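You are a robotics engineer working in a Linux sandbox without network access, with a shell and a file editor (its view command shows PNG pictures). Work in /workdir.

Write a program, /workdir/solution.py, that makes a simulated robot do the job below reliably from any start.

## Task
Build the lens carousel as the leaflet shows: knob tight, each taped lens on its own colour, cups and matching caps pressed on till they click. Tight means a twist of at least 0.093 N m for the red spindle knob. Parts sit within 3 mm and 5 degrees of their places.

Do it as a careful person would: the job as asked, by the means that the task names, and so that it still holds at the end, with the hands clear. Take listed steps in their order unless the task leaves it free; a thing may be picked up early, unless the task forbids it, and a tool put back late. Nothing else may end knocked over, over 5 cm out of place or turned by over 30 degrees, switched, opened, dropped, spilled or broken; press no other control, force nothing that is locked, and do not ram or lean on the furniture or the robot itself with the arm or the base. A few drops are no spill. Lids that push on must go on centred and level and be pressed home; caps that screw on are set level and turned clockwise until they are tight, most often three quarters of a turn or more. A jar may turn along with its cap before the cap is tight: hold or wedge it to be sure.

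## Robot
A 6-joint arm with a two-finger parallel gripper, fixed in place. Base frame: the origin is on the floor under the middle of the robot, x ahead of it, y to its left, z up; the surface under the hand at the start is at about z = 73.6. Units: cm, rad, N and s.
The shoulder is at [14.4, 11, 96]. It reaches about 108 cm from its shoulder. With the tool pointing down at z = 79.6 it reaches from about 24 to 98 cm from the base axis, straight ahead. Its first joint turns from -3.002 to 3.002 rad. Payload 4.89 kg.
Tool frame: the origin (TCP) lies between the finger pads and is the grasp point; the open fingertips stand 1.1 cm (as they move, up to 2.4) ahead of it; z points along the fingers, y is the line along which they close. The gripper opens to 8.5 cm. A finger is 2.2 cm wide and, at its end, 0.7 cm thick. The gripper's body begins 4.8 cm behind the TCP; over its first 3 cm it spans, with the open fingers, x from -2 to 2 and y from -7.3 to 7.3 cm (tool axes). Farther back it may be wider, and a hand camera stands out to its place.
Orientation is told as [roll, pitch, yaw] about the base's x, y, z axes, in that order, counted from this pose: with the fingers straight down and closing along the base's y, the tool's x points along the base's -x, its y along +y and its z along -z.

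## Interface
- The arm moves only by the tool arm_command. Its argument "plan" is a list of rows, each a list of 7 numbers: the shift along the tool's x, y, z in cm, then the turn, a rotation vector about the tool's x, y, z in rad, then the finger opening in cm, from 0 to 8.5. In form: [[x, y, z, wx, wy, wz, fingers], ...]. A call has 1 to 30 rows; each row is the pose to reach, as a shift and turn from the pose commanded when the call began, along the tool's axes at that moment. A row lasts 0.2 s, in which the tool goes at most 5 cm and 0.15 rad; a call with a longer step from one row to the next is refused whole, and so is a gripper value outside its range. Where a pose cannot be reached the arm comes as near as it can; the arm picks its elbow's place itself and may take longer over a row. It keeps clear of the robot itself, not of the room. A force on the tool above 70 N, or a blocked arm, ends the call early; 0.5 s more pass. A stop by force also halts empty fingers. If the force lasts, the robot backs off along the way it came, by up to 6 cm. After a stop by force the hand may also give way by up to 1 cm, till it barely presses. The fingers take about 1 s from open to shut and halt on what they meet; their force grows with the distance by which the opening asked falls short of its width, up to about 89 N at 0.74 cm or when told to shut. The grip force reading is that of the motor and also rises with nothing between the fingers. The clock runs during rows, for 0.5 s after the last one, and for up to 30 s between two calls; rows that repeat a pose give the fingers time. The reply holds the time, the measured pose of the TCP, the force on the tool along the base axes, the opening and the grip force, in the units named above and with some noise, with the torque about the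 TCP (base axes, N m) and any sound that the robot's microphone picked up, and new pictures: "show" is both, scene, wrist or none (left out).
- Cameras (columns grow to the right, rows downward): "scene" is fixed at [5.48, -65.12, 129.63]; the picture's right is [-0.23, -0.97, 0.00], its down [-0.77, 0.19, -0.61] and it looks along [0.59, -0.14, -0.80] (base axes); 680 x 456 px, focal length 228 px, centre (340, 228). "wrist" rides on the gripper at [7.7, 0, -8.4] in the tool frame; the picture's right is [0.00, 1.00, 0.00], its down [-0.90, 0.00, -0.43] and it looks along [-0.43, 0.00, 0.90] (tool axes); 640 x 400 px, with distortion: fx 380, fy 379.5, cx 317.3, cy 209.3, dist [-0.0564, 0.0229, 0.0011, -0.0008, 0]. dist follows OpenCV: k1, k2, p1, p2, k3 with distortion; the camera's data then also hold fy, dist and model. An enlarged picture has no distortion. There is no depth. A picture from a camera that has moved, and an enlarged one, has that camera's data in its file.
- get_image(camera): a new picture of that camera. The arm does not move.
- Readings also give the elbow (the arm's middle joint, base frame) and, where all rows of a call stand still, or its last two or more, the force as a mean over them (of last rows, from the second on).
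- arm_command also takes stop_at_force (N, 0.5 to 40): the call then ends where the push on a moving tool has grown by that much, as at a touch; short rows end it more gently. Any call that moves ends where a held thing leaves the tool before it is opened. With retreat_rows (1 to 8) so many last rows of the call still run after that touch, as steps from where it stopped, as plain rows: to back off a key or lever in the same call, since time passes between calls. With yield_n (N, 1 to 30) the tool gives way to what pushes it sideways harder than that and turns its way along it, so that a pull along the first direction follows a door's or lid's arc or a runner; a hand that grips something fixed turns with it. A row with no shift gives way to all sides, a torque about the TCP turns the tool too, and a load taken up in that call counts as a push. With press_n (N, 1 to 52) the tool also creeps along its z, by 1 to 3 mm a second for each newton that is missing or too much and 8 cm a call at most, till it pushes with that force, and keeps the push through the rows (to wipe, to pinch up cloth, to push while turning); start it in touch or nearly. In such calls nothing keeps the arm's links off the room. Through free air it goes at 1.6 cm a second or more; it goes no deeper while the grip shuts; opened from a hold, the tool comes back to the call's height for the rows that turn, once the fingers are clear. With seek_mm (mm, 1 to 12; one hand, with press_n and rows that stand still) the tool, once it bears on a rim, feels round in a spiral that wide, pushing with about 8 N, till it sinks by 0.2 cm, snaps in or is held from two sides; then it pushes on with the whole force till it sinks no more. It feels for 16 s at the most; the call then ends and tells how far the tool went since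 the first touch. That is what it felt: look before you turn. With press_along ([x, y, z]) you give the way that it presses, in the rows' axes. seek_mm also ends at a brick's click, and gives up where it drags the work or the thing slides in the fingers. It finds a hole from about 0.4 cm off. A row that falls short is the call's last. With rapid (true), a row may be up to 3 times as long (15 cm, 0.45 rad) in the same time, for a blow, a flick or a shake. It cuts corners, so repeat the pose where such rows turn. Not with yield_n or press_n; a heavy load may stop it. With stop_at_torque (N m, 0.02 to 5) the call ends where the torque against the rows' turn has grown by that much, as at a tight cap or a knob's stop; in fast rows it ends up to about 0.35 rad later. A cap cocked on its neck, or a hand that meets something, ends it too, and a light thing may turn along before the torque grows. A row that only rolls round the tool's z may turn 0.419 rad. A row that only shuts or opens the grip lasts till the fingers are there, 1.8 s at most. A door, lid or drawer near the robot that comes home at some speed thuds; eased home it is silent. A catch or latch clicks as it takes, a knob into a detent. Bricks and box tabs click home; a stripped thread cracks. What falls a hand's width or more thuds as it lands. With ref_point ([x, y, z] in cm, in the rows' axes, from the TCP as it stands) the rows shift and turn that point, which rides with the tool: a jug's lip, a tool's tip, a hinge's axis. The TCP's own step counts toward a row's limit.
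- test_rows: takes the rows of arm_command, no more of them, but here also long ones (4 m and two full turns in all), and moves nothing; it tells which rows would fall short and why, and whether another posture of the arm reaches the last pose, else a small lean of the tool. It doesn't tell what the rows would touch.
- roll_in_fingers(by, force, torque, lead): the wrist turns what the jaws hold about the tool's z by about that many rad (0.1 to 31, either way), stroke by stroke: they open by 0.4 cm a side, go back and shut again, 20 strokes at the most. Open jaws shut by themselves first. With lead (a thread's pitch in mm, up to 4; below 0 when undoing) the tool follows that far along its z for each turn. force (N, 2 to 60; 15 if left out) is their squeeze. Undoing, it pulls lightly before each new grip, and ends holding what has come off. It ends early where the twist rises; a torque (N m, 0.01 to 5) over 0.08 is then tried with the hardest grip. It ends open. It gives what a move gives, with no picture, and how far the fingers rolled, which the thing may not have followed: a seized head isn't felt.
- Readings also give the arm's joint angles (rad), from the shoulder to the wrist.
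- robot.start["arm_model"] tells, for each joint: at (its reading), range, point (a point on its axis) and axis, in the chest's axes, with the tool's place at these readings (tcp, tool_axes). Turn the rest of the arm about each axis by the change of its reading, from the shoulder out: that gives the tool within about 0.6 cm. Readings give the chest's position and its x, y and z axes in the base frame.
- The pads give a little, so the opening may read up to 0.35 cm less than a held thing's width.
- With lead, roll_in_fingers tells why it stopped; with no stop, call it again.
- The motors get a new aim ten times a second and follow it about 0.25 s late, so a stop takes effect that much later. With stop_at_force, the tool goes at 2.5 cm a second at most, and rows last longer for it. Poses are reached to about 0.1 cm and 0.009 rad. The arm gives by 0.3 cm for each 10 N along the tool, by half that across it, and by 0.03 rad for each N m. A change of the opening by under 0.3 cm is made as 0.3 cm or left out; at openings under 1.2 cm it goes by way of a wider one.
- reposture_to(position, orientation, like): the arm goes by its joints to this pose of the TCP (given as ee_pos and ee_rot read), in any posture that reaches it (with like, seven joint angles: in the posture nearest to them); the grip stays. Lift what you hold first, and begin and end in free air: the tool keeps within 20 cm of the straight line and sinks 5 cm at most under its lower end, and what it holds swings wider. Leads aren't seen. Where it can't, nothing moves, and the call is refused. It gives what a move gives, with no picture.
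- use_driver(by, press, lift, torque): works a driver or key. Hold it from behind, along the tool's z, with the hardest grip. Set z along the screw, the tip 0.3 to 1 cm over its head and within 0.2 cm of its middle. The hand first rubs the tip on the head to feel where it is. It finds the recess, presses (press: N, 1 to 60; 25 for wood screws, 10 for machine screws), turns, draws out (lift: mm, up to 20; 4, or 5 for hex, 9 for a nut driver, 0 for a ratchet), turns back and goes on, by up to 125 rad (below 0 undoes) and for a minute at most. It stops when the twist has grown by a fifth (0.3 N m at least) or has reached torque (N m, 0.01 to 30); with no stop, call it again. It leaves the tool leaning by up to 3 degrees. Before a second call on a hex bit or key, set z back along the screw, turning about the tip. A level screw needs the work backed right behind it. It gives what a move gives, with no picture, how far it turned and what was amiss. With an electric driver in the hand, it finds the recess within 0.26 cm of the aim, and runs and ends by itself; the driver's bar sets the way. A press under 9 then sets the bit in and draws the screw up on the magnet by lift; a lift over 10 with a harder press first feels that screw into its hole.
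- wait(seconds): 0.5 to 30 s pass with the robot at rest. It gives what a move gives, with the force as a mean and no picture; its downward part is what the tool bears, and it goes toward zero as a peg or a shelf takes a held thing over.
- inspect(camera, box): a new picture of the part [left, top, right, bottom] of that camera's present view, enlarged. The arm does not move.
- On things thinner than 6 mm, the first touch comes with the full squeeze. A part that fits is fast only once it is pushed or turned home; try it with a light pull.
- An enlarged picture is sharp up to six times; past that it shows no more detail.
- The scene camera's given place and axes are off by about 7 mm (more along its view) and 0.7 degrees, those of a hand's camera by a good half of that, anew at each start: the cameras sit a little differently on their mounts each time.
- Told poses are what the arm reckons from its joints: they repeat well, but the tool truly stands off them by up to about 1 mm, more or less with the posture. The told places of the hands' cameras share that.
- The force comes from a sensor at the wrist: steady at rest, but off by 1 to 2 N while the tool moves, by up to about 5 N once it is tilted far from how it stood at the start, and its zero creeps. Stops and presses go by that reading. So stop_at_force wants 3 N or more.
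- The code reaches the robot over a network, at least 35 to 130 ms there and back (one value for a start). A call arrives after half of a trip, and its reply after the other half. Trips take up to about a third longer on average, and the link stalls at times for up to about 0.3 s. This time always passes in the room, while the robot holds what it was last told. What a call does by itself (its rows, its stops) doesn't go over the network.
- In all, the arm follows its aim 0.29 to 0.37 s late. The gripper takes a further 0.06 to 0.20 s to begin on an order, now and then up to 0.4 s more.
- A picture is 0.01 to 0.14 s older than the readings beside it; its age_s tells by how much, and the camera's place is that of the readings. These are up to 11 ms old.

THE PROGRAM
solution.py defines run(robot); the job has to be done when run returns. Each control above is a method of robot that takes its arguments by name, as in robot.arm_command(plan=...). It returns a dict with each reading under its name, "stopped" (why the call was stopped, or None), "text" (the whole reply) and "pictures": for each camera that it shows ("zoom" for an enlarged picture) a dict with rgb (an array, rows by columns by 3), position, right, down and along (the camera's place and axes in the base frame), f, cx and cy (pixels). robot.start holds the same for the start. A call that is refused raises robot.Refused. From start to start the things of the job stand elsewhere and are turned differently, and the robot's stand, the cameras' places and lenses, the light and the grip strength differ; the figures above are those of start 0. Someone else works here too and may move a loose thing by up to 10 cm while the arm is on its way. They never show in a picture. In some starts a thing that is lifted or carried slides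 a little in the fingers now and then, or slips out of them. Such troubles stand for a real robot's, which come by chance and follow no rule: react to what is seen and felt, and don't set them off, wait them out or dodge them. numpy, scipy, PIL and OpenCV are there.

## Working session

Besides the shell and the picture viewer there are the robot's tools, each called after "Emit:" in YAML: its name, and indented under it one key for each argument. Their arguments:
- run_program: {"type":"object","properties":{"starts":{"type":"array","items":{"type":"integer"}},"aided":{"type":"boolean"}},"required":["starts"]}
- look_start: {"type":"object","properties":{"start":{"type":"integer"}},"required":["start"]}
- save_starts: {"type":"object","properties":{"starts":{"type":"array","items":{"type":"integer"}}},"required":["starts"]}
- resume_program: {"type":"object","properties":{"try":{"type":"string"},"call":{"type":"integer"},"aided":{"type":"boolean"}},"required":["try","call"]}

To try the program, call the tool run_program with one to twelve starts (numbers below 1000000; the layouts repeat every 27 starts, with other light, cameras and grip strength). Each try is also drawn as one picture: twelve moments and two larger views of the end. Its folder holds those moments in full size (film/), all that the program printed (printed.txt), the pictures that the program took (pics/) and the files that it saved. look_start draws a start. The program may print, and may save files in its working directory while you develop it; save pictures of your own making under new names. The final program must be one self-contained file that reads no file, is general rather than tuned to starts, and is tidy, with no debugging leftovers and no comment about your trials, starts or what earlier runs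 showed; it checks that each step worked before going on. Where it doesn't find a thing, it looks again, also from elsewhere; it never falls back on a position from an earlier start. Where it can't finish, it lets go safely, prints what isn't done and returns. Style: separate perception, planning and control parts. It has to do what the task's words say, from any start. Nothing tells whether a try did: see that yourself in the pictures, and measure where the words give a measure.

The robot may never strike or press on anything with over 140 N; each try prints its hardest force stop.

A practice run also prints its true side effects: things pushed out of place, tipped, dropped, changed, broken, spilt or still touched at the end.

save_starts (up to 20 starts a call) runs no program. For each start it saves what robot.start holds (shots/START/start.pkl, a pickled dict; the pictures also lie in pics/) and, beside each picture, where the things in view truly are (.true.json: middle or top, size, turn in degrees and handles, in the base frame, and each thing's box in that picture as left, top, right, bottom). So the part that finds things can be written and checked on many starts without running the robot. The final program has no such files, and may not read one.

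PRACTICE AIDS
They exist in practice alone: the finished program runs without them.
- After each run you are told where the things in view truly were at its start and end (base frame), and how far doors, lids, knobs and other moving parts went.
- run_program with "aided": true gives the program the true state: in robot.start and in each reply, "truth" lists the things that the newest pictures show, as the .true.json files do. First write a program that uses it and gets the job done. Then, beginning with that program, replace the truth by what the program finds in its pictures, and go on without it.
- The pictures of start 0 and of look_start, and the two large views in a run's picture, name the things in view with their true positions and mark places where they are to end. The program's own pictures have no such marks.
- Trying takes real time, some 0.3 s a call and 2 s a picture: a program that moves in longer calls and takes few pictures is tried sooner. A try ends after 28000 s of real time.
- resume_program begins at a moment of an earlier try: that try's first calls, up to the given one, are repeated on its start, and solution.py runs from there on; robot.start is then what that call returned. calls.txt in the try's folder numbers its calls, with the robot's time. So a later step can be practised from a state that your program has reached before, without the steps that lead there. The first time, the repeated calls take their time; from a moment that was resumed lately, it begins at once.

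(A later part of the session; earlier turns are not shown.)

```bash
            doubtful.remove(stale)

    def look_closely(self, piece):
        view = self.close_up(piece.crown - 0.5 * UP, min(max(piece.shape.radius, 3) + 1.5, 5.5))
        if self.arm.hold:
            view.cover(self.arm.held.rims())
        return view

    def hiding(self, piece):
        """The known pieces that may hide some of this one."""
        near = neighbours(piece, self.bench.loose + self.bench.built, 7)
        return [other for other in near if other.crown[2] > piece.rims()[:, 2].min() + 0.1]

    def fix(self, view, piece, reach=0.6):
        """The exact place of a piece in a close-up, or None where it isn't there."""
        others = self.hiding(piece)
        found = pin_down(view, piece, reach, others)
        paint = paint_score(view, found, others)
        log("fix", piece.shape.name, found.place, found.place - piece.place, found.score, paint, view=view, pieces=[found], others=others)
        return found.place if found.score > (SURE if piece.axes[2, 2] > 0.99 else 0.25) and paint > 0.15 else None

    def confirm(self, piece):
        """Makes sure that a loose part is what and where it is thought to be."""
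        view = self.look_closely(piece)
        kin = [other for other in self.bench.loose if other.shape is not piece.shape
               and any({piece.shape, other.shape} <= set(kind.values()) for kind in (LENS, CAP))]
        likest = max([piece] + kin, key=lambda other: examine(
            view, replace(piece, shape=other.shape), 0.6, self.hiding(piece))[0].score)
        if likest is not piece and self.fix(view, replace(piece, shape=likest.shape)) is not None:
            piece.shape, likest.shape = likest.shape, piece.shape
            raise Setback(f"the {piece.shape.name} was taken for the {likest.shape.name}")
        place = self.fix(view, piece)
        if place is None:
            self.bench.lose(piece)
            raise Setback(f"the {piece.shape.name} is not where it was")
        piece.place = place

    def check_hold(self):
        """Looks how the part sits in the fingers; tells whether it has slid."""
        arm, before = self.arm, self.arm.hold
        view = self.close_up(arm.held.middle, max(before.shape.width, before.shape.height) / 2 + 1.5)
        hold, score = measure_hold(view, before)
        log("hold", hold.offset - arm.hold.offset, hold.lean - arm.hold.lean, score, arm.width, view=view, pieces=[hold.piece(arm.tcp, arm.axes)])
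        if score < 0.25:
            raise Setback(f"the {hold.shape.name} sits badly in the fingers")
        arm.hold = hold
        return np.linalg.norm(hold.offset - before.offset) > 0.3 or abs(hold.lean - before.lean) > 0.04

    def check_seat(self, seat):
        """Looks past the held part whether its seat is still there."""
        view, others = self.look_closely(seat.support), self.hiding(seat.support)
        found, share = slide_to_fit(view, seat.support, 0.25, 0.08, others)
        log("seat", seat.support.shape.name, found.place - seat.support.place, found.score, share, view=view, pieces=[found], others=others)
        if share > 0.15 and found.score < 0.2:
            raise Setback(f"the {seat.support.shape.name} has moved")

    def overviews(self, point):
        """Pictures of the surroundings of a point from above, each from another side."""
        bearing, distance = self.linkage.bearing(point), apart(point, self.linkage.shoulder)
        tcp = self.linkage.spot(bearing, np.clip(distance, 42, 84), self.bench.table + SURVEY_HEIGHT)
        self.arm.opening = FULL_OPEN
        for twist in (0, -1.7, 1.7):
            self.travel(self.linkage.within_reach(Pose(tcp, bearing + twist, -0.05)))
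            yield self.picture()

    def find_lost(self):
        """Looks for a lost part round where it was last, then farther and farther off."""
        bench = self.bench
        lost, searched = bench.lost[0], []

        def search(point):
            views = list(self.overviews(point))
            for view in views:
                self.refresh(view)
            best = locate(views, lost.shape, bench.table, bench.loose + bench.built)
            log("locate", lost.shape.name, best.middle, best.axes[:, 2], best.score, view=views[0], pieces=[best])
            return best

        for point in [lost.middle, *sorted(bench.ground, key=lambda place: apart(place, lost.middle))]:
            if any(apart(point, other) < 12 for other in searched):
                continue
            searched.append(point)
            found = search(point)
            if found.score > 0.25 and apart(found.middle, point) > 8:
                found = search(found.middle)
            if found.score > SURE:
                if found.stands_on(bench.table):
                    found = Piece(found.shape, at_height(found.middle, bench.table))
                bench.lost.remove(lost)
                bench.loose.append(found)
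                return
        raise Setback(f"the {lost.shape.name} was not found")

    def find_carousel(self):
        """Finds again where the carousel stands and how its platter is turned."""
        bench = self.bench
        base = max(bench.built, key=lambda piece: piece.shape.radius)
        for view in self.overviews(base.place):
            found = choose(spot(view, [base.shape], base.place[2]), [base.shape], 0.18)
            log("carousel", found and (found[0].place, found[0].score), view=view, pieces=found)
            if found:
                bench.move_carousel(pin_down(view, found[0], 0.2).place - base.place)
                if base.shape is FOOT or self.read_discs(view, base):
                    return
        raise Setback("the carousel was not found")

    def read_discs(self, view, platter):
        bench = self.bench
        places, score = find_discs(view, platter)
        if bench.discs:
            bench.move_carousel(0, min((bench.angle_between(bench.discs["blue"].place, place)
                                        for place in places), key=abs))
        tall = [piece for piece in bench.built if piece.top[2] > places[0, 2] + 1]
        discs = score > 0.15 and name_discs([self.close_up(place, 3.6) for place in places], places, tall)
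        if discs and bench.discs:
            bench.move_carousel(0, bench.angle_between(bench.discs["blue"].place, discs["blue"].place))
        elif discs:
            bench.discs = discs
            bench.built += discs.values()
        return bool(discs)

    def sight(self, piece, stance):
        """Measures a piece of the carousel, with the hand turned as stance() says."""
        for _ in range(2):
            self.go_and_look(piece, stance())
            place = self.fix(self.look_closely(piece), piece, 1.0)
            if place is not None:
                self.bench.follow(piece, place)
                return
            self.find_carousel()
        raise Setback(f"the {piece.shape.name} was not seen in its place")


def need(plan, purpose):
    if plan is None:
        raise Setback(f"there is no way to {purpose}")
    return plan


class Handler:
    """Takes parts up, carries them and lays them down."""

    def __init__(self, arm, bench, scout):
        self.arm, self.bench, self.scout, self.linkage = arm, bench, scout, arm.linkage
        self.shunned = []

    def planner(self, without=None):
        return Planner(self.linkage, self.bench.table, self.bench.columns(without), self.shunned)

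    def stance(self, hold, place, rise):
        return need(self.planner().stance(hold, place, rise)[1], f"set the {hold.shape.name} in")

    def pick(self, piece, plan):
        """Looks closely at a part, takes it as plan() says and lifts it."""
        arm, scout, shape = self.arm, self.scout, piece.shape
        hold, pose = need(plan(), f"take the {shape.name}")
        for _ in range(2):
            scout.go_and_look(piece, pose)
            thought = piece.place
            scout.refresh(scout.picture(self.bench.built))
            hold, pose = need(plan(), f"take the {shape.name}")
            if piece.place is thought:
                break
        self.reach_for(piece, pose)
        offset = (piece.place - arm.tcp) @ arm.axes
        arm.grip(shape.width - SQUEEZE)
        if abs(arm.width - shape.width + 0.1) > 0.35:
            self.bench.lose(piece)
            raise Setback(f"the fingers missed the {shape.name}")
        if not arm.lift(CARRY_HEIGHT):
            raise Setback(f"the {shape.name} is held fast")
        arm.hold = replace(hold, offset=offset * [1, 0, 1])
        self.bench.loose.remove(piece)
        arm.nudge(np.zeros(3))
        scout.check_hold()

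    def reach_for(self, piece, pose):
        """Lowers the open fingers round a part, looking on the way whether it is still there."""
        arm, scout = self.arm, self.scout
        relative = pose.shifted(-piece.place)
        scout.confirm(piece)
        arm.opening = piece.shape.width + FINGER_GAP
        hover = piece.crown[2] + 1.2 - self.linkage.points(pose, arm.body())[:, 2].min()
        scout.travel(relative.shifted(piece.place + max(hover, 7) * UP))
        blocked = arm.feel_down(arm.tcp[2] - pose.tcp[2] - hover, slow=0)
        if not blocked:
            scout.confirm(piece)
            arm.glide(relative.shifted(piece.place + hover * UP))
            blocked = arm.feel_down(arm.tcp[2] - pose.tcp[2], slow=0.45)
        log("grasp", arm.tcp, pose.yaw, pose.lean, self.linkage.posture(pose), blocked)
        if blocked and arm.tcp[2] > pose.tcp[2] + 0.25:
            self.shunned.append(pose.yaw)
            self.bench.lose(piece)
            raise Setback(f"the fingers met something on the way to the {piece.shape.name}")

    def carry(self, plan):
        """Takes the held part to the pose that plan() gives, planning anew whenever it slides."""
        arm, bench = self.arm, self.bench
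        for _ in range(6):
            goal = plan()
            log("carry", goal.tcp, goal.yaw, goal.lean, self.linkage.posture(goal))
            track = bare_track(arm.hold.shape.radius, bench.columns(), bench.ground, arm.tcp, goal.tcp)
            route = low_route(self.linkage, arm.body(), bench.columns(), bench.table + CARRY_HEIGHT,
                              arm.pose, goal, track)
            for leg in np.array_split(route, math.ceil(len(route) / 24)):
                arm.follow(leg)
                if self.scout.check_hold():
                    break
            else:
                return
        raise Setback(f"the {arm.hold.shape.name} keeps sliding in the fingers")

    def let_go(self):
        arm = self.arm
        arm.hold = None
        arm.grip(max(arm.opening, arm.width + FINGER_GAP * (arm.opening < arm.width - 0.3)))
        arm.glide(self.linkage.within_reach(arm.pose.shifted(4 * UP)), 1.5)

    def set_down(self):
        """Lays the held part on a free place of the table."""
        arm, bench, planner = self.arm, self.bench, self.planner()
        if arm.hold.shape is not PLATTER:
            planner.columns = np.vstack([planner.columns, [*bench.built[0].place + UP, PLATTER.radius + 1]])
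        spots = planner.free_spots(arm.hold.shape, arm.tcp, bench.ground)
        self.carry(lambda: need(planner.rest(arm.hold, spots), "lay the part down").shifted(CARRY_HEIGHT * UP))
        arm.feel_down(CARRY_HEIGHT + 0.7, slow=1.4)
        piece = arm.held
        if piece.stands_on(bench.table):
            bench.loose.append(Piece(piece.shape, at_height(piece.place, bench.table)))
        else:
            bench.lose(piece)
        self.let_go()

    def shift_aside(self, piece):
        log("shift aside", piece.shape.name)
        way = Planner.grasp if piece.stands_on(self.bench.table) else Planner.rescue
        self.pick(piece, lambda: way(self.planner(piece), piece))
        self.set_down()

    def free_hand(self):
        arm = self.arm
        if arm.dropped:
            self.bench.lose(arm.dropped)
            arm.dropped = None
        if arm.hold:
            self.scout.check_hold()
            self.set_down()
        else:
            self.let_go()

    def tidy(self):
        """Finds what is lost and stands up what has fallen."""
        for _ in range(12):
            if self.bench.lost:
                self.scout.find_lost()
            elif self.bench.fallen():
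                self.shift_aside(max(self.bench.fallen(), key=lambda piece: piece.middle[2]))
            else:
                return
        raise Setback("a fallen part would not stand")

    def withdraw(self):
        bearing = self.linkage.bearing(self.arm.tcp)
        pose = Pose(self.linkage.spot(bearing, 60, self.bench.table + SURVEY_HEIGHT), bearing, 0)
        self.scout.travel(self.linkage.within_reach(pose))


class Job:
    """Takes the leaflet's steps, checks each, and tries again where one goes wrong."""

    def __init__(self, robot):
        self.robot, self.arm, self.bench = robot, Arm(robot), Bench()
        self.scout = Scout(robot, self.arm, self.bench)
        self.handler = Handler(self.arm, self.bench, self.scout)
        self.to_do = [shape for shape in KIT if shape is not FOOT]

    def build(self):
        bench = self.bench
        self.arm.find_swing(self.scout.middle, bench.table + SURVEY_HEIGHT)
        self.persist(self.scout.calibrate)
        self.persist(self.scout.take_stock)
        ring = self.fit(Seat(RING, bench.built[0], 1.6, 7.4))
        platter = self.fit(Seat(PLATTER, ring, 1.2, 5.8))
        collar = self.fit(Seat(COLLAR, platter, 3.8, 4.6))
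        self.fit(Seat(KNOB, collar, 0.8, 1.8))
        self.persist(self.scout.find_carousel)
        cups = {c: self.fit(Seat(CUP, bench.discs[c], 0.0, 0.82, press_at=1.0)) for c in COLOURS}
        lenses = {c: self.fit(Seat(LENS[c], cups[c], 1.0, 2.1)) for c in COLOURS}
        for c in COLOURS:
            self.fit(Seat(CAP[c], lenses[c], LENS[c].height - 0.8, LENS[c].height, press_at=1.15))

    def persist(self, step):
        """Tries a step till it works, putting things to rights after each setback."""
        self.handler.shunned = []
        for attempt in range(TRIES):
            try:
                if attempt:
                    self.handler.free_hand()
                self.handler.tidy()
                return step()
            except (Setback, self.robot.Refused) as setback:
                if attempt == TRIES - 1:
                    raise
                print(f"Trying again: {setback}.")

    def fit(self, seat):
        log("== fit", seat.shape.name, self.arm.reply["clock"], job=self)
        piece = self.persist(lambda: self.put_in(seat))
        self.bench.built.append(piece)
        if seat.press_at and not self.arm.clicked:
            self.persist(lambda: self.press_home(piece, seat.press_at))
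        self.to_do.remove(seat.shape)
        return piece

    def put_in(self, seat):
        arm, bench, handler = self.arm, self.bench, self.handler
        if seat.shape is PLATTER:
            self.make_room()
        rise = max(p.top[2] for p in bench.built if apart(p.place, seat.place) < 1) + 1.2 - seat.place[2]
        piece = min((piece for piece in bench.loose if piece.shape is seat.shape),
                    key=lambda piece: apart(piece.place, bench.built[0].place))
        most_lean = self.most_lean(seat, rise)

        def plan():
            return handler.planner(piece).grasp(piece, seat.place, rise, most_lean)

        if plan() is None:
            handler.shift_aside(piece)
            handler.tidy()
            piece = bench.loose[-1]
        hold, _ = need(plan(), f"bring the {seat.shape.name} to its place")
        self.scout.sight(seat.support, lambda: handler.stance(hold, seat.place, rise))
        handler.pick(piece, plan)
        handler.carry(lambda: handler.stance(arm.hold, seat.place, rise).shifted(rise * UP))
        arm.glide(arm.hold.pose(seat.place + rise * UP, arm.pose.yaw), 1.0)
        self.scout.check_seat(seat)
        arm.centre(seat.place)
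        if seat.shape is KNOB:
            self.screw_on(seat)
        else:
            self.lower_in(seat)
        handler.let_go()
        return self.check_fitted(seat)

    def most_lean(self, seat, rise):
        """Low parts are held upright enough for a sure grip, as far as the seat allows."""
        if seat.shape is KNOB:
            return 0.0
        if seat.shape.height > 3:
            return 0.62
        return max(self.handler.planner().least_lean(seat.shape, seat.place, rise) + 0.1, 0.26)

    def make_room(self):
        """Moves away the parts that the platter would cover or hem in."""
        for piece in list(self.bench.loose):
            room = 3.6 if piece.shape in CAP.values() else piece.shape.radius + 0.8
            if piece.shape is not PLATTER and apart(piece.place, self.bench.built[0].place) < PLATTER.radius + room:
                self.handler.shift_aside(piece)

    def lower_in(self, seat):
        """Lowers the part into its seat, feeling round where it catches."""
        arm, home = self.arm, seat.place[2]
        start = seat.support.place[2] + seat.mouth + 0.3
        near = home + (0.4 if seat.press_at else 0.25)
        arm.clicked = False
        for offset in [np.zeros(3), *(0.08 * heading(np.arange(4) * math.pi / 2 + arm.pose.yaw))]:
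            if arm.feel_down(arm.held.place[2] - start, slow=0.3):
                break
            arm.centre(seat.place + offset)
            if not arm.feel_down(0.75) or arm.press(lambda: arm.held.place[2] < max(near, start - 0.8), 12):
                if arm.held.place[2] > near:
                    arm.feel_down(arm.held.place[2] - home + 0.5, slow=1.0)
                arm.press(lambda: arm.held.place[2] < near, 12)
            log("down", arm.held.place - seat.place, arm.load, arm.clicked)
            entered = arm.clicked or home - 0.4 < arm.held.place[2] < near
            arm.ease_off()
            if entered:
                return
            arm.glide(arm.pose.shifted((start - arm.held.place[2]) * UP), 0.5)
            self.scout.check_hold()
            arm.glide(arm.hold.pose(at_height(seat.place, start), arm.pose.yaw), 0.5)
        self.handler.shunned.append(arm.pose.yaw)
        raise Setback(f"the {seat.shape.name} did not go in")

    def press_home(self, piece, height):
        """Presses on the part's middle with the shut fingertips till it clicks."""
        arm, handler = self.arm, self.handler

        def stance():
            return need(handler.planner().poke(piece.shape, piece.place + height * UP),
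                        f"press the {piece.shape.name}")

        self.scout.sight(piece, stance)
        pose = stance()
        arm.grip(0)
        self.scout.travel(pose.shifted(2.4 * UP))
        arm.nudge(np.zeros(3))
        arm.rest_force = arm.force
        arm.feel_down(2.8, slow=1.0)
        if arm.tcp[2] < pose.tcp[2] + 0.7:
            arm.press(lambda: arm.clicked, 62)
        log("pressed", arm.tcp - pose.tcp, pose.lean, arm.load, arm.clicked)
        arm.ease_off()
        arm.glide(pose.shifted(3.5 * UP), 1.0)
        if not arm.clicked:
            handler.shunned.append(pose.yaw)
            raise Setback(f"the {piece.shape.name} did not click")

    def screw_on(self, seat):
        """Sets the knob on the thread, runs it down and tests that it is tight."""
        arm, hold = self.arm, self.arm.hold
        arm.feel_down(arm.held.place[2] - seat.support.place[2] - seat.mouth - 0.3, slow=0.3)
        arm.centre(seat.place)
        if not arm.feel_down(0.9, slow=0.9, limit=4):
            raise Setback("the knob did not meet the spindle")
        arm.hold, turns = None, 0.0
        for _ in range(10):
            angle, stuck = arm.roll(20, KNOB_LEAD_MM)
            turns += angle / (2 * math.pi)
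            if stuck and self.knob_holds(seat, max(KNOB_TURNS - turns, 0) * KNOB_LEAD_MM / 10):
                if turns > KNOB_TURNS - 1.2:
                    return
                arm.roll(-min(2 * math.pi * turns + 3, 31), KNOB_LEAD_MM)
                break
            if turns > 2 * KNOB_TURNS:
                break
        self.bench.lose(hold.piece(arm.tcp, arm.axes))
        raise Setback("the knob did not run down its thread")

    def knob_holds(self, seat, height):
        """Takes the knob anew at that height above its seat; tells whether it stands the twist."""
        arm = self.arm
        arm.grip(KNOB.width + FINGER_GAP)
        arm.glide(planned_hold(KNOB, 0).pose(at_height(arm.tcp, seat.place[2] + height),
                                             self.arm.linkage.bearing(seat.place)))
        arm.grip(KNOB.width - SQUEEZE)
        holds = abs(arm.width - KNOB.width) < 0.4 and arm.twist_test(KNOB_TWIST)
        arm.grip(KNOB.width + FINGER_GAP)
        return holds

    def check_fitted(self, seat):
        piece = Piece(seat.shape, seat.place)
        self.bench.built.append(piece)
        try:
            self.scout.sight(piece, lambda: self.arm.pose)
        except Setback:
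            self.bench.lose(piece)
            raise
        finally:
            self.bench.built.remove(piece)
        return piece

    def stand_down(self):
        """Empties the hand safely and takes it clear."""
        for _ in range(3):
            try:
                self.handler.free_hand()
                self.handler.withdraw()
                return
            except (Setback, self.robot.Refused) as setback:
                print(f"The hand is not clear yet: {setback}.")


def run(robot):
    job = Job(robot)
    try:
        job.build()
        print("The carousel is built.")
    except (Setback, robot.Refused) as setback:
        print(f"Stopped, as {setback}. Not done: {', '.join(shape.name for shape in job.to_do)}.")
    job.stand_down()
'''
open('src/t_job.py','w').write(head+rest)
sub('src/a_head.py','import math\n','import math\nfrom collections import Counter\n')
sub('src/b_kit.py','''    def shifted(self, shift):
        return replace(self, place''','''    @property
    def crown(self):
        """The point over its middle that is as high as it reaches."""
        return at_height(self.middle, self.rims()[:, 2].max())

    def shifted(self, shift):
        return replace(self, place''')
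sub('src/z_debug.py','def log(*items, view=None, pieces=(), others=()):','''_calls = [0]
_SHAPES = {s.name: s for s in KIT + list(DISC.values())}


class _Counting:
    def __init__(self, robot):
        self._r, self.start, self.Refused = robot, robot.start, robot.Refused

    def __getattr__(self, name):
        def call(**k):
            _calls[0] += 1
            return getattr(self._r, name)(**k)
        return call


def _dump(job):
    import pickle
    class P(pickle.Pickler):
        def persistent_id(self, o):
            return o.name if isinstance(o, Shape) else None
    def pc(p):
        return (p.shape.name, p.place, p.axes)
    b = job.bench
    start = {k: v for k, v in job.robot.start.items() if k not in ("text", "truth")}
    start["pictures"] = {n: {k: (v.shape if k == "rgb" else v) for k, v in p.items()} for n, p in start["pictures"].items()}
    state = dict(start=start, mount=job.scout.mount, swing=job.arm.linkage.swing, table=b.table, fixed=b.fixed.astype(np.float32),
                 ground=b.ground, loose=[pc(p) for p in b.loose], built=[pc(p) for p in b.built], to_do=[s.name for s in job.to_do])
    with open("state%d.pkl" % _calls[0], "wb") as f:
        P(f).dump(state)


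_run = run


def run(robot):
    _run(_Counting(robot))


def log(*items, view=None, pieces=(), others=(), job=None):
    if job is not None:
        _dump(job)
        items += ("call", _calls[0])
''')
EOF
sh build.sh; python3 -c "import sol"; python3 -m pyflakes sol.py 2>&1 | head
```

```text
python3.13: No module named pyflakes
```

```bash
cd /workdir && ls && wc -l src/*.py && cat build.sh x.sh && cat src/a_head.py src/b_kit.py
```

```text
__pycache__
base.py
build.sh
cal0.py
dat.py
data
e1.py
exp.py
gather.py
holds.py
log.txt
mont.py
pics
prof0.py
runs
rv.py
shots
sol.py
solution.py
src
src_v1
start0
t1.py
t2.py
t_cal.py
t_det.py
t_prof.py
t_prof2.py
t_room.py
tmp
vis.py
x.sh
   63 src/a_head.py
  235 src/b_kit.py
  221 src/c_view.py
  130 src/d_detect.py
   56 src/e_room.py
   54 src/f_held.py
  102 src/g_fallen.py
  320 src/m_plan.py
  164 src/p_control.py
  685 src/t_job.py
   72 src/z_debug.py
 2102 total
cd /workdir; cat src/[a-z]_*.py > sol.py
cp sol.py solution.py
#!/bin/sh
# builds an experiment: the program plus the given file, which redefines run()
cat src/[a-z]_*.py "$1" > solution.py
"""Builds the lens carousel: ring, platter, collar, knob, cups, lenses and caps, in that order.

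Lengths are in cm, angles in rad and forces in N. The file has five parts: what is known of the
kit and the hand, perception, planning, control, and the job that ties them together.
"""
import itertools
import math
from collections import Counter
from dataclasses import dataclass, field, replace

import cv2
import numpy as np
from scipy import fft
from scipy.ndimage import maximum_filter1d, uniform_filter1d
from scipy.optimize import least_squares
from scipy.sparse import coo_matrix, csgraph
from scipy.spatial import KDTree
from scipy.spatial.distance import cdist
from scipy.spatial.transform import Rotation

UP = np.array([0.0, 0.0, 1.0])


class Setback(Exception):
    """A step did not work this time; it may work when it is tried again."""


def turn(vector):
    return Rotation.from_rotvec(vector).as_matrix()


def wrap(angle):
    return (angle + math.pi) % (2 * math.pi) - math.pi


def heading(angle):
    """Level unit vectors for one angle or many."""
    angle = np.asarray(angle, float)
    return np.stack([np.cos(angle), np.sin(angle), np.zeros_like(angle)], -1)


def apart(a, b):
    """Level distance between points."""
    return np.linalg.norm((np.asarray(a) - b)[..., :2], axis=-1)


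def at_height(point, z):
    return np.array([point[0], point[1], z], float)


def ramp(value, low, high):
    return np.clip((value - low) / (high - low), 0.0, 1.0)


def grid(*axes):
    return np.stack(np.meshgrid(*axes, indexing="ij"), -1).reshape(-1, len(axes))


def steps(reach, step):
    count = math.ceil(reach / step - 1e-9)
    return np.arange(-count, count + 1) * step


# --------------------------------------------------------------------------------------------
# The kit and the hand
# --------------------------------------------------------------------------------------------

class Shape:
    """A turned part.

    section: the corners (radius, height) of its cut; marks: further circles that show on it;
    keys: its boldest circles; paint: (radius, height, colour); grip: the width where it is held,
    and the lowest and highest level of that band.
    """

    CELL = 0.02

    def __init__(self, name, section, keys, paint, marks=(), grip=None):
        self.name, self.keys, self.paint = name, keys, paint
        self.section = np.array(section, float)
        self.circles = [c for c in list(section) + list(marks) if c[0] > 0]
        self.radius, self.height = self.section.max(0)
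        self.width, self.band_low, self.band_high = grip or (None, None, None)
        hull = cv2.convexHull(self.section.astype(np.float32))[:, 0]
        self.hull = np.vstack([np.linspace(a, b, math.ceil(math.dist(a, b) / 2), endpoint=False)
                               for a, b in zip(hull, np.roll(hull, 1, axis=0))])
        corners = np.round(self.section / self.CELL).astype(np.int32) + [0, 4]
        body = np.zeros(corners.max(0)[::-1] + 5, np.uint8)
        cv2.fillPoly(body, [corners], 1)
        self.core = cv2.erode(body, np.ones((3, 3), np.uint8)).astype(bool)

    def hides(self, points, eye):
        """Which points the body hides from the eye; all in the shape's own frame."""
        rays = eye - points
        rays /= np.linalg.norm(rays, axis=1, keepdims=True)
        size = math.hypot(self.radius, self.height / 2)
        nearest = ((UP * self.height / 2 - points) * rays).sum(1)
        first, last = np.maximum(nearest - size, 0), np.maximum(nearest + size, 0)
        way = first[:, None] + (last - first)[:, None] * np.linspace(0.05, 1, 36) ** 1.5
        probes = points[:, None] + way[..., None] * rays[:, None]
        rows = np.clip(np.rint(probes[..., 2] / self.CELL) + 4, 0, self.core.shape[0] - 1)
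        cols = np.minimum(np.rint(apart(probes, 0) / self.CELL), self.core.shape[1] - 1)
        return self.core[rows.astype(int), cols.astype(int)].any(1)

    def outline(self, eye, spacing):
        """Points on the edges that the eye sees, and the edges' directions there."""
        points, ways = [], []
        for radius, z in self.circles:
            count = max(16, int(2 * math.pi * math.sqrt(2.5 * radius) / spacing))
            angles = np.arange(count) * 2 * math.pi / count
            points.append(radius * heading(angles) + z * UP)
            ways.append(heading(angles + math.pi / 2))
        bearing, distance = math.atan2(eye[1], eye[0]), math.hypot(eye[0], eye[1])
        for (radius, low), (other, high) in zip(self.section, self.section[1:]):
            if radius == other and high - low > 2 * spacing and distance > 1.5 * radius > 0:
                levels = np.arange(low + spacing, high, 2 * spacing)[:, None]
                for side in (-1, 1):
                    flank = heading(bearing + side * math.acos(radius / distance))
                    points.append(radius * flank + levels * UP)
                    ways.append(np.ones_like(levels) * UP)
        points, ways = np.vstack(points), np.vstack(ways)
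        seen = ~self.hides(points, eye)
        return points[seen], ways[seen]


def lens_shape(colour, radius, height, front):
    shoulder = height - 0.75
    return Shape(
        f"{colour}-taped lens",
        [(0, 0), (2.2, 0), (2.2, 1.2), (radius, 1.2), (radius, shoulder), (front, shoulder),
         (front, height - 0.07), (front - 0.08, height), (front - 0.2, height),
         (front - 0.2, height - 0.23), (0, height - 0.23)],
        keys=[(radius, shoulder), (radius, 1.2)],
        marks=[(radius, 2.6), (radius, 1.6), (front - 0.6, height - 0.23)],
        paint=[(radius + 0.02, 2.1, colour), (radius + 0.02, 3.4, "black")],
        grip=(2 * radius, max(1.7, shoulder - 2.4), shoulder))


def cap_shape(colour, radius):
    return Shape(
        f"{colour}-dotted cap",
        [(0, 0.8), (radius - 0.3, 0.8), (radius - 0.3, 0), (radius, 0), (radius, 1.1), (0, 1.15)],
        keys=[(radius, 1.2), (1.4, 1.2)], marks=[(1.4, 1.18)],
        paint=[(0.4, 1.2, colour), (1.0, 1.2, colour), (1.85, 1.2, "black")],
        grip=(2 * radius, 0.2, 1.15))


FOOT = Shape(
    "foot", [(0, 0), (7.5, 0), (7.5, 1.4), (7.3, 1.6), (0.6, 1.6), (0.6, 7.35), (0.4, 7.4),
             (0.4, 8.3), (0.31, 8.4), (0, 8.4)],
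    keys=[(7.4, 1.6)], paint=[(3.0, 1.6, "grey"), (6.0, 1.6, "grey")])
RING = Shape(
    "glide ring", [(0.62, 0), (2.8, 0), (2.8, 1.2), (0.75, 1.2), (0.62, 1.07)],
    keys=[(2.8, 1.2), (0.65, 1.2)], paint=[(1.2, 1.2, "white"), (2.2, 1.2, "white")],
    grip=(5.6, 0.3, 1.2))
PLATTER = Shape(
    "platter", [(0.62, 0), (10.2, 0), (10.2, 1.0), (10.0, 1.2), (2.0, 1.2), (2.0, 3.6), (1.8, 3.8),
                (0.62, 3.8)],
    keys=[(10.15, 1.2)], paint=[(2.6, 1.2, "wood"), (1.3, 3.8, "wood")], grip=(4.0, 1.7, 3.7))
COLLAR = Shape(
    "collar", [(0.62, 0), (1.4, 0), (1.4, 0.8), (0.73, 0.8), (0.62, 0.69)],
    keys=[(1.4, 0.8), (0.65, 0.8)], paint=[(1.05, 0.8, "brass")], grip=(2.8, 0.18, 0.8))
KNOB = Shape(
    "knob", [(0, 0), (1.6, 0), (1.6, 1.9), (1.52, 2.0), (0, 2.0)],
    keys=[(1.55, 2.0)], paint=[(0.4, 2.0, "red"), (1.1, 2.0, "red")], grip=(3.2, 0.4, 1.9))
CUP = Shape(
    "cup", [(0.63, 0), (2.7, 0), (2.7, 2.1), (2.4, 2.1), (2.27, 1.97), (2.27, 1.0), (0.63, 1.0)],
    keys=[(2.7, 2.0), (2.3, 2.0), (0.62, 1.2)], paint=[(1.3, 1.0, "grey"), (2.5, 2.1, "grey")],
    grip=(5.5, 0.5, 2.1))
COLOURS = ("white", "yellow", "green", "blue")
LENS_SIZES = {"white": (2.55, 7.3, 1.95), "yellow": (2.65, 4.7, 2.15),
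              "green": (2.85, 6.6, 2.55), "blue": (2.75, 5.8, 2.35)}
LENS = {c: lens_shape(c, *LENS_SIZES[c]) for c in COLOURS}
CAP = {c: cap_shape(c, LENS_SIZES[c][2] + 0.3) for c in COLOURS}
DISC = {c: Shape(f"{c} disc", [(0, 0), (0.6, 0), (0.6, 0.72), (0.52, 0.82), (0, 0.82)], keys=[],
                 marks=[(3.35, 0.02)], paint=[(3.1, 0.03, c)]) for c in COLOURS}
KIT = [FOOT, RING, PLATTER, COLLAR, KNOB] + 4 * [CUP] + list(LENS.values()) + list(CAP.values())

PLATTER_DECK = 1.2
DISC_CIRCLE = 6.6
FULL_OPEN = 8.5


@dataclass(eq=False)
class Piece:
    """A shape somewhere: the middle of its underside, and its axes."""
    shape: Shape
    place: np.ndarray
    axes: np.ndarray = field(default_factory=lambda: np.eye(3))
    score: float = 0.0

    @property
    def top(self):
        return self.place + self.axes[:, 2] * self.shape.height

    @property
    def middle(self):
        return (self.place + self.top) / 2

    @property
    def crown(self):
        """The point over its middle that is as high as it reaches."""
        return at_height(self.middle, self.rims()[:, 2].max())

    def shifted(self, shift):
        return replace(self, place=self.place + shift)

    def stands_on(self, level):
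        return self.axes[2, 2] > 0.992 and abs(self.place[2] - level) < 0.4

    def to_base(self, points):
        return self.place + points @ self.axes.T

    def to_own(self, points):
        return (points - self.place) @ self.axes

    def swung(self, spin):
        """The piece turned about its middle."""
        axes = turn(spin) @ self.axes
        return replace(self, place=self.middle - axes[:, 2] * self.shape.height / 2, axes=axes)

    def rims(self):
        """Points all round the piece's outside."""
        ways = heading(np.linspace(0, 2 * math.pi, 12 + int(3 * self.shape.radius), endpoint=False))
        return self.to_base(np.vstack([radius * ways + z * UP for radius, z in self.shape.hull]))


def tool_axes(yaw, lean):
    """Fingers down, the camera on the side away from yaw, the tips leaning toward yaw."""
    cy, sy, cl, sl = math.cos(yaw), math.sin(yaw), math.cos(lean), math.sin(lean)
    return np.array([[-cy * cl, -sy, cy * sl], [-sy * cl, cy, sy * sl], [-sl, 0.0, -cl]])


def tip_ahead(opening):
    """How far the fingertips stand ahead of the TCP; they swing on links."""
    def swing(width):
        return math.sqrt(5.715 ** 2 - (width / 2 - 0.5) ** 2)
    return 1.1 + swing(opening) - swing(FULL_OPEN)


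def finger_sections(opening, side):
    """Rectangular cuts through one finger from its tip back to the palm, in the tool frame."""
    half, tip = opening / 2, tip_ahead(opening)
    cuts = [(tip, 1.1, half, half + 0.75), (tip - 1.8, 1.1, half, half + 1.0),
            (tip - 3.8, 1.3, half, half + 2.3), (tip - 4.6, 1.9, half - 0.2, half + 3.05),
            (-7.0, 2.0, 0.5, 6.9)]
    return np.array([[(x, side * y, z) for x in (-wide, wide) for y in (inner, outer)]
                     for z, wide, inner, outer in cuts])


def hand_points(opening):
    """Points on the fingers, the palm and the camera, in the tool frame."""
    points = []
    for side in (-1, 1):
        cuts = finger_sections(opening, side)
        cuts = np.concatenate([cuts, (cuts[:, :2] + cuts[:, 2:]) / 2], axis=1)
        points += [near + (far - near) * t for near, far in zip(cuts, cuts[1:]) for t in (0, 0.5)]
        points.append(cuts[-1])
    points += [radius * heading(np.arange(12) * math.pi / 6) + z * UP
               for radius, z in ((2.0, -4.8), (3.9, -7.5), (4.4, -12), (4.4, -17))]
    points.append(grid([5.5, 8, 10.5], [-2, 0, 2], [-7.4, -11.5]))
    return np.vstack(points)


@dataclass(frozen=True, eq=False)
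class Pose:
    tcp: np.ndarray
    yaw: float
    lean: float

    @property
    def axes(self):
        return tool_axes(self.yaw, self.lean)

    def shifted(self, shift):
        return replace(self, tcp=self.tcp + shift)


@dataclass(frozen=True, eq=False)
class Hold:
    """A part in the fingers: its underside in the tool frame, and the lean that holds it level."""
    shape: Shape
    offset: np.ndarray
    lean: float

    def piece(self, tcp, axes):
        return Piece(self.shape, tcp + axes @ self.offset, axes @ tool_axes(0, self.lean).T)

    def pose(self, place, yaw):
        """The pose of the hand that has the part stand at a place."""
        return Pose(place - tool_axes(yaw, self.lean) @ self.offset, yaw, self.lean)

    def slid(self, shift, tilt):
        """The hold after the part has tilted about its middle and shifted in the tool frame."""
        swing = (tool_axes(0, self.lean)[2] - tool_axes(0, self.lean + tilt)[2]) * self.shape.height / 2
        return Hold(self.shape, self.offset + swing + shift, self.lean + tilt)
```

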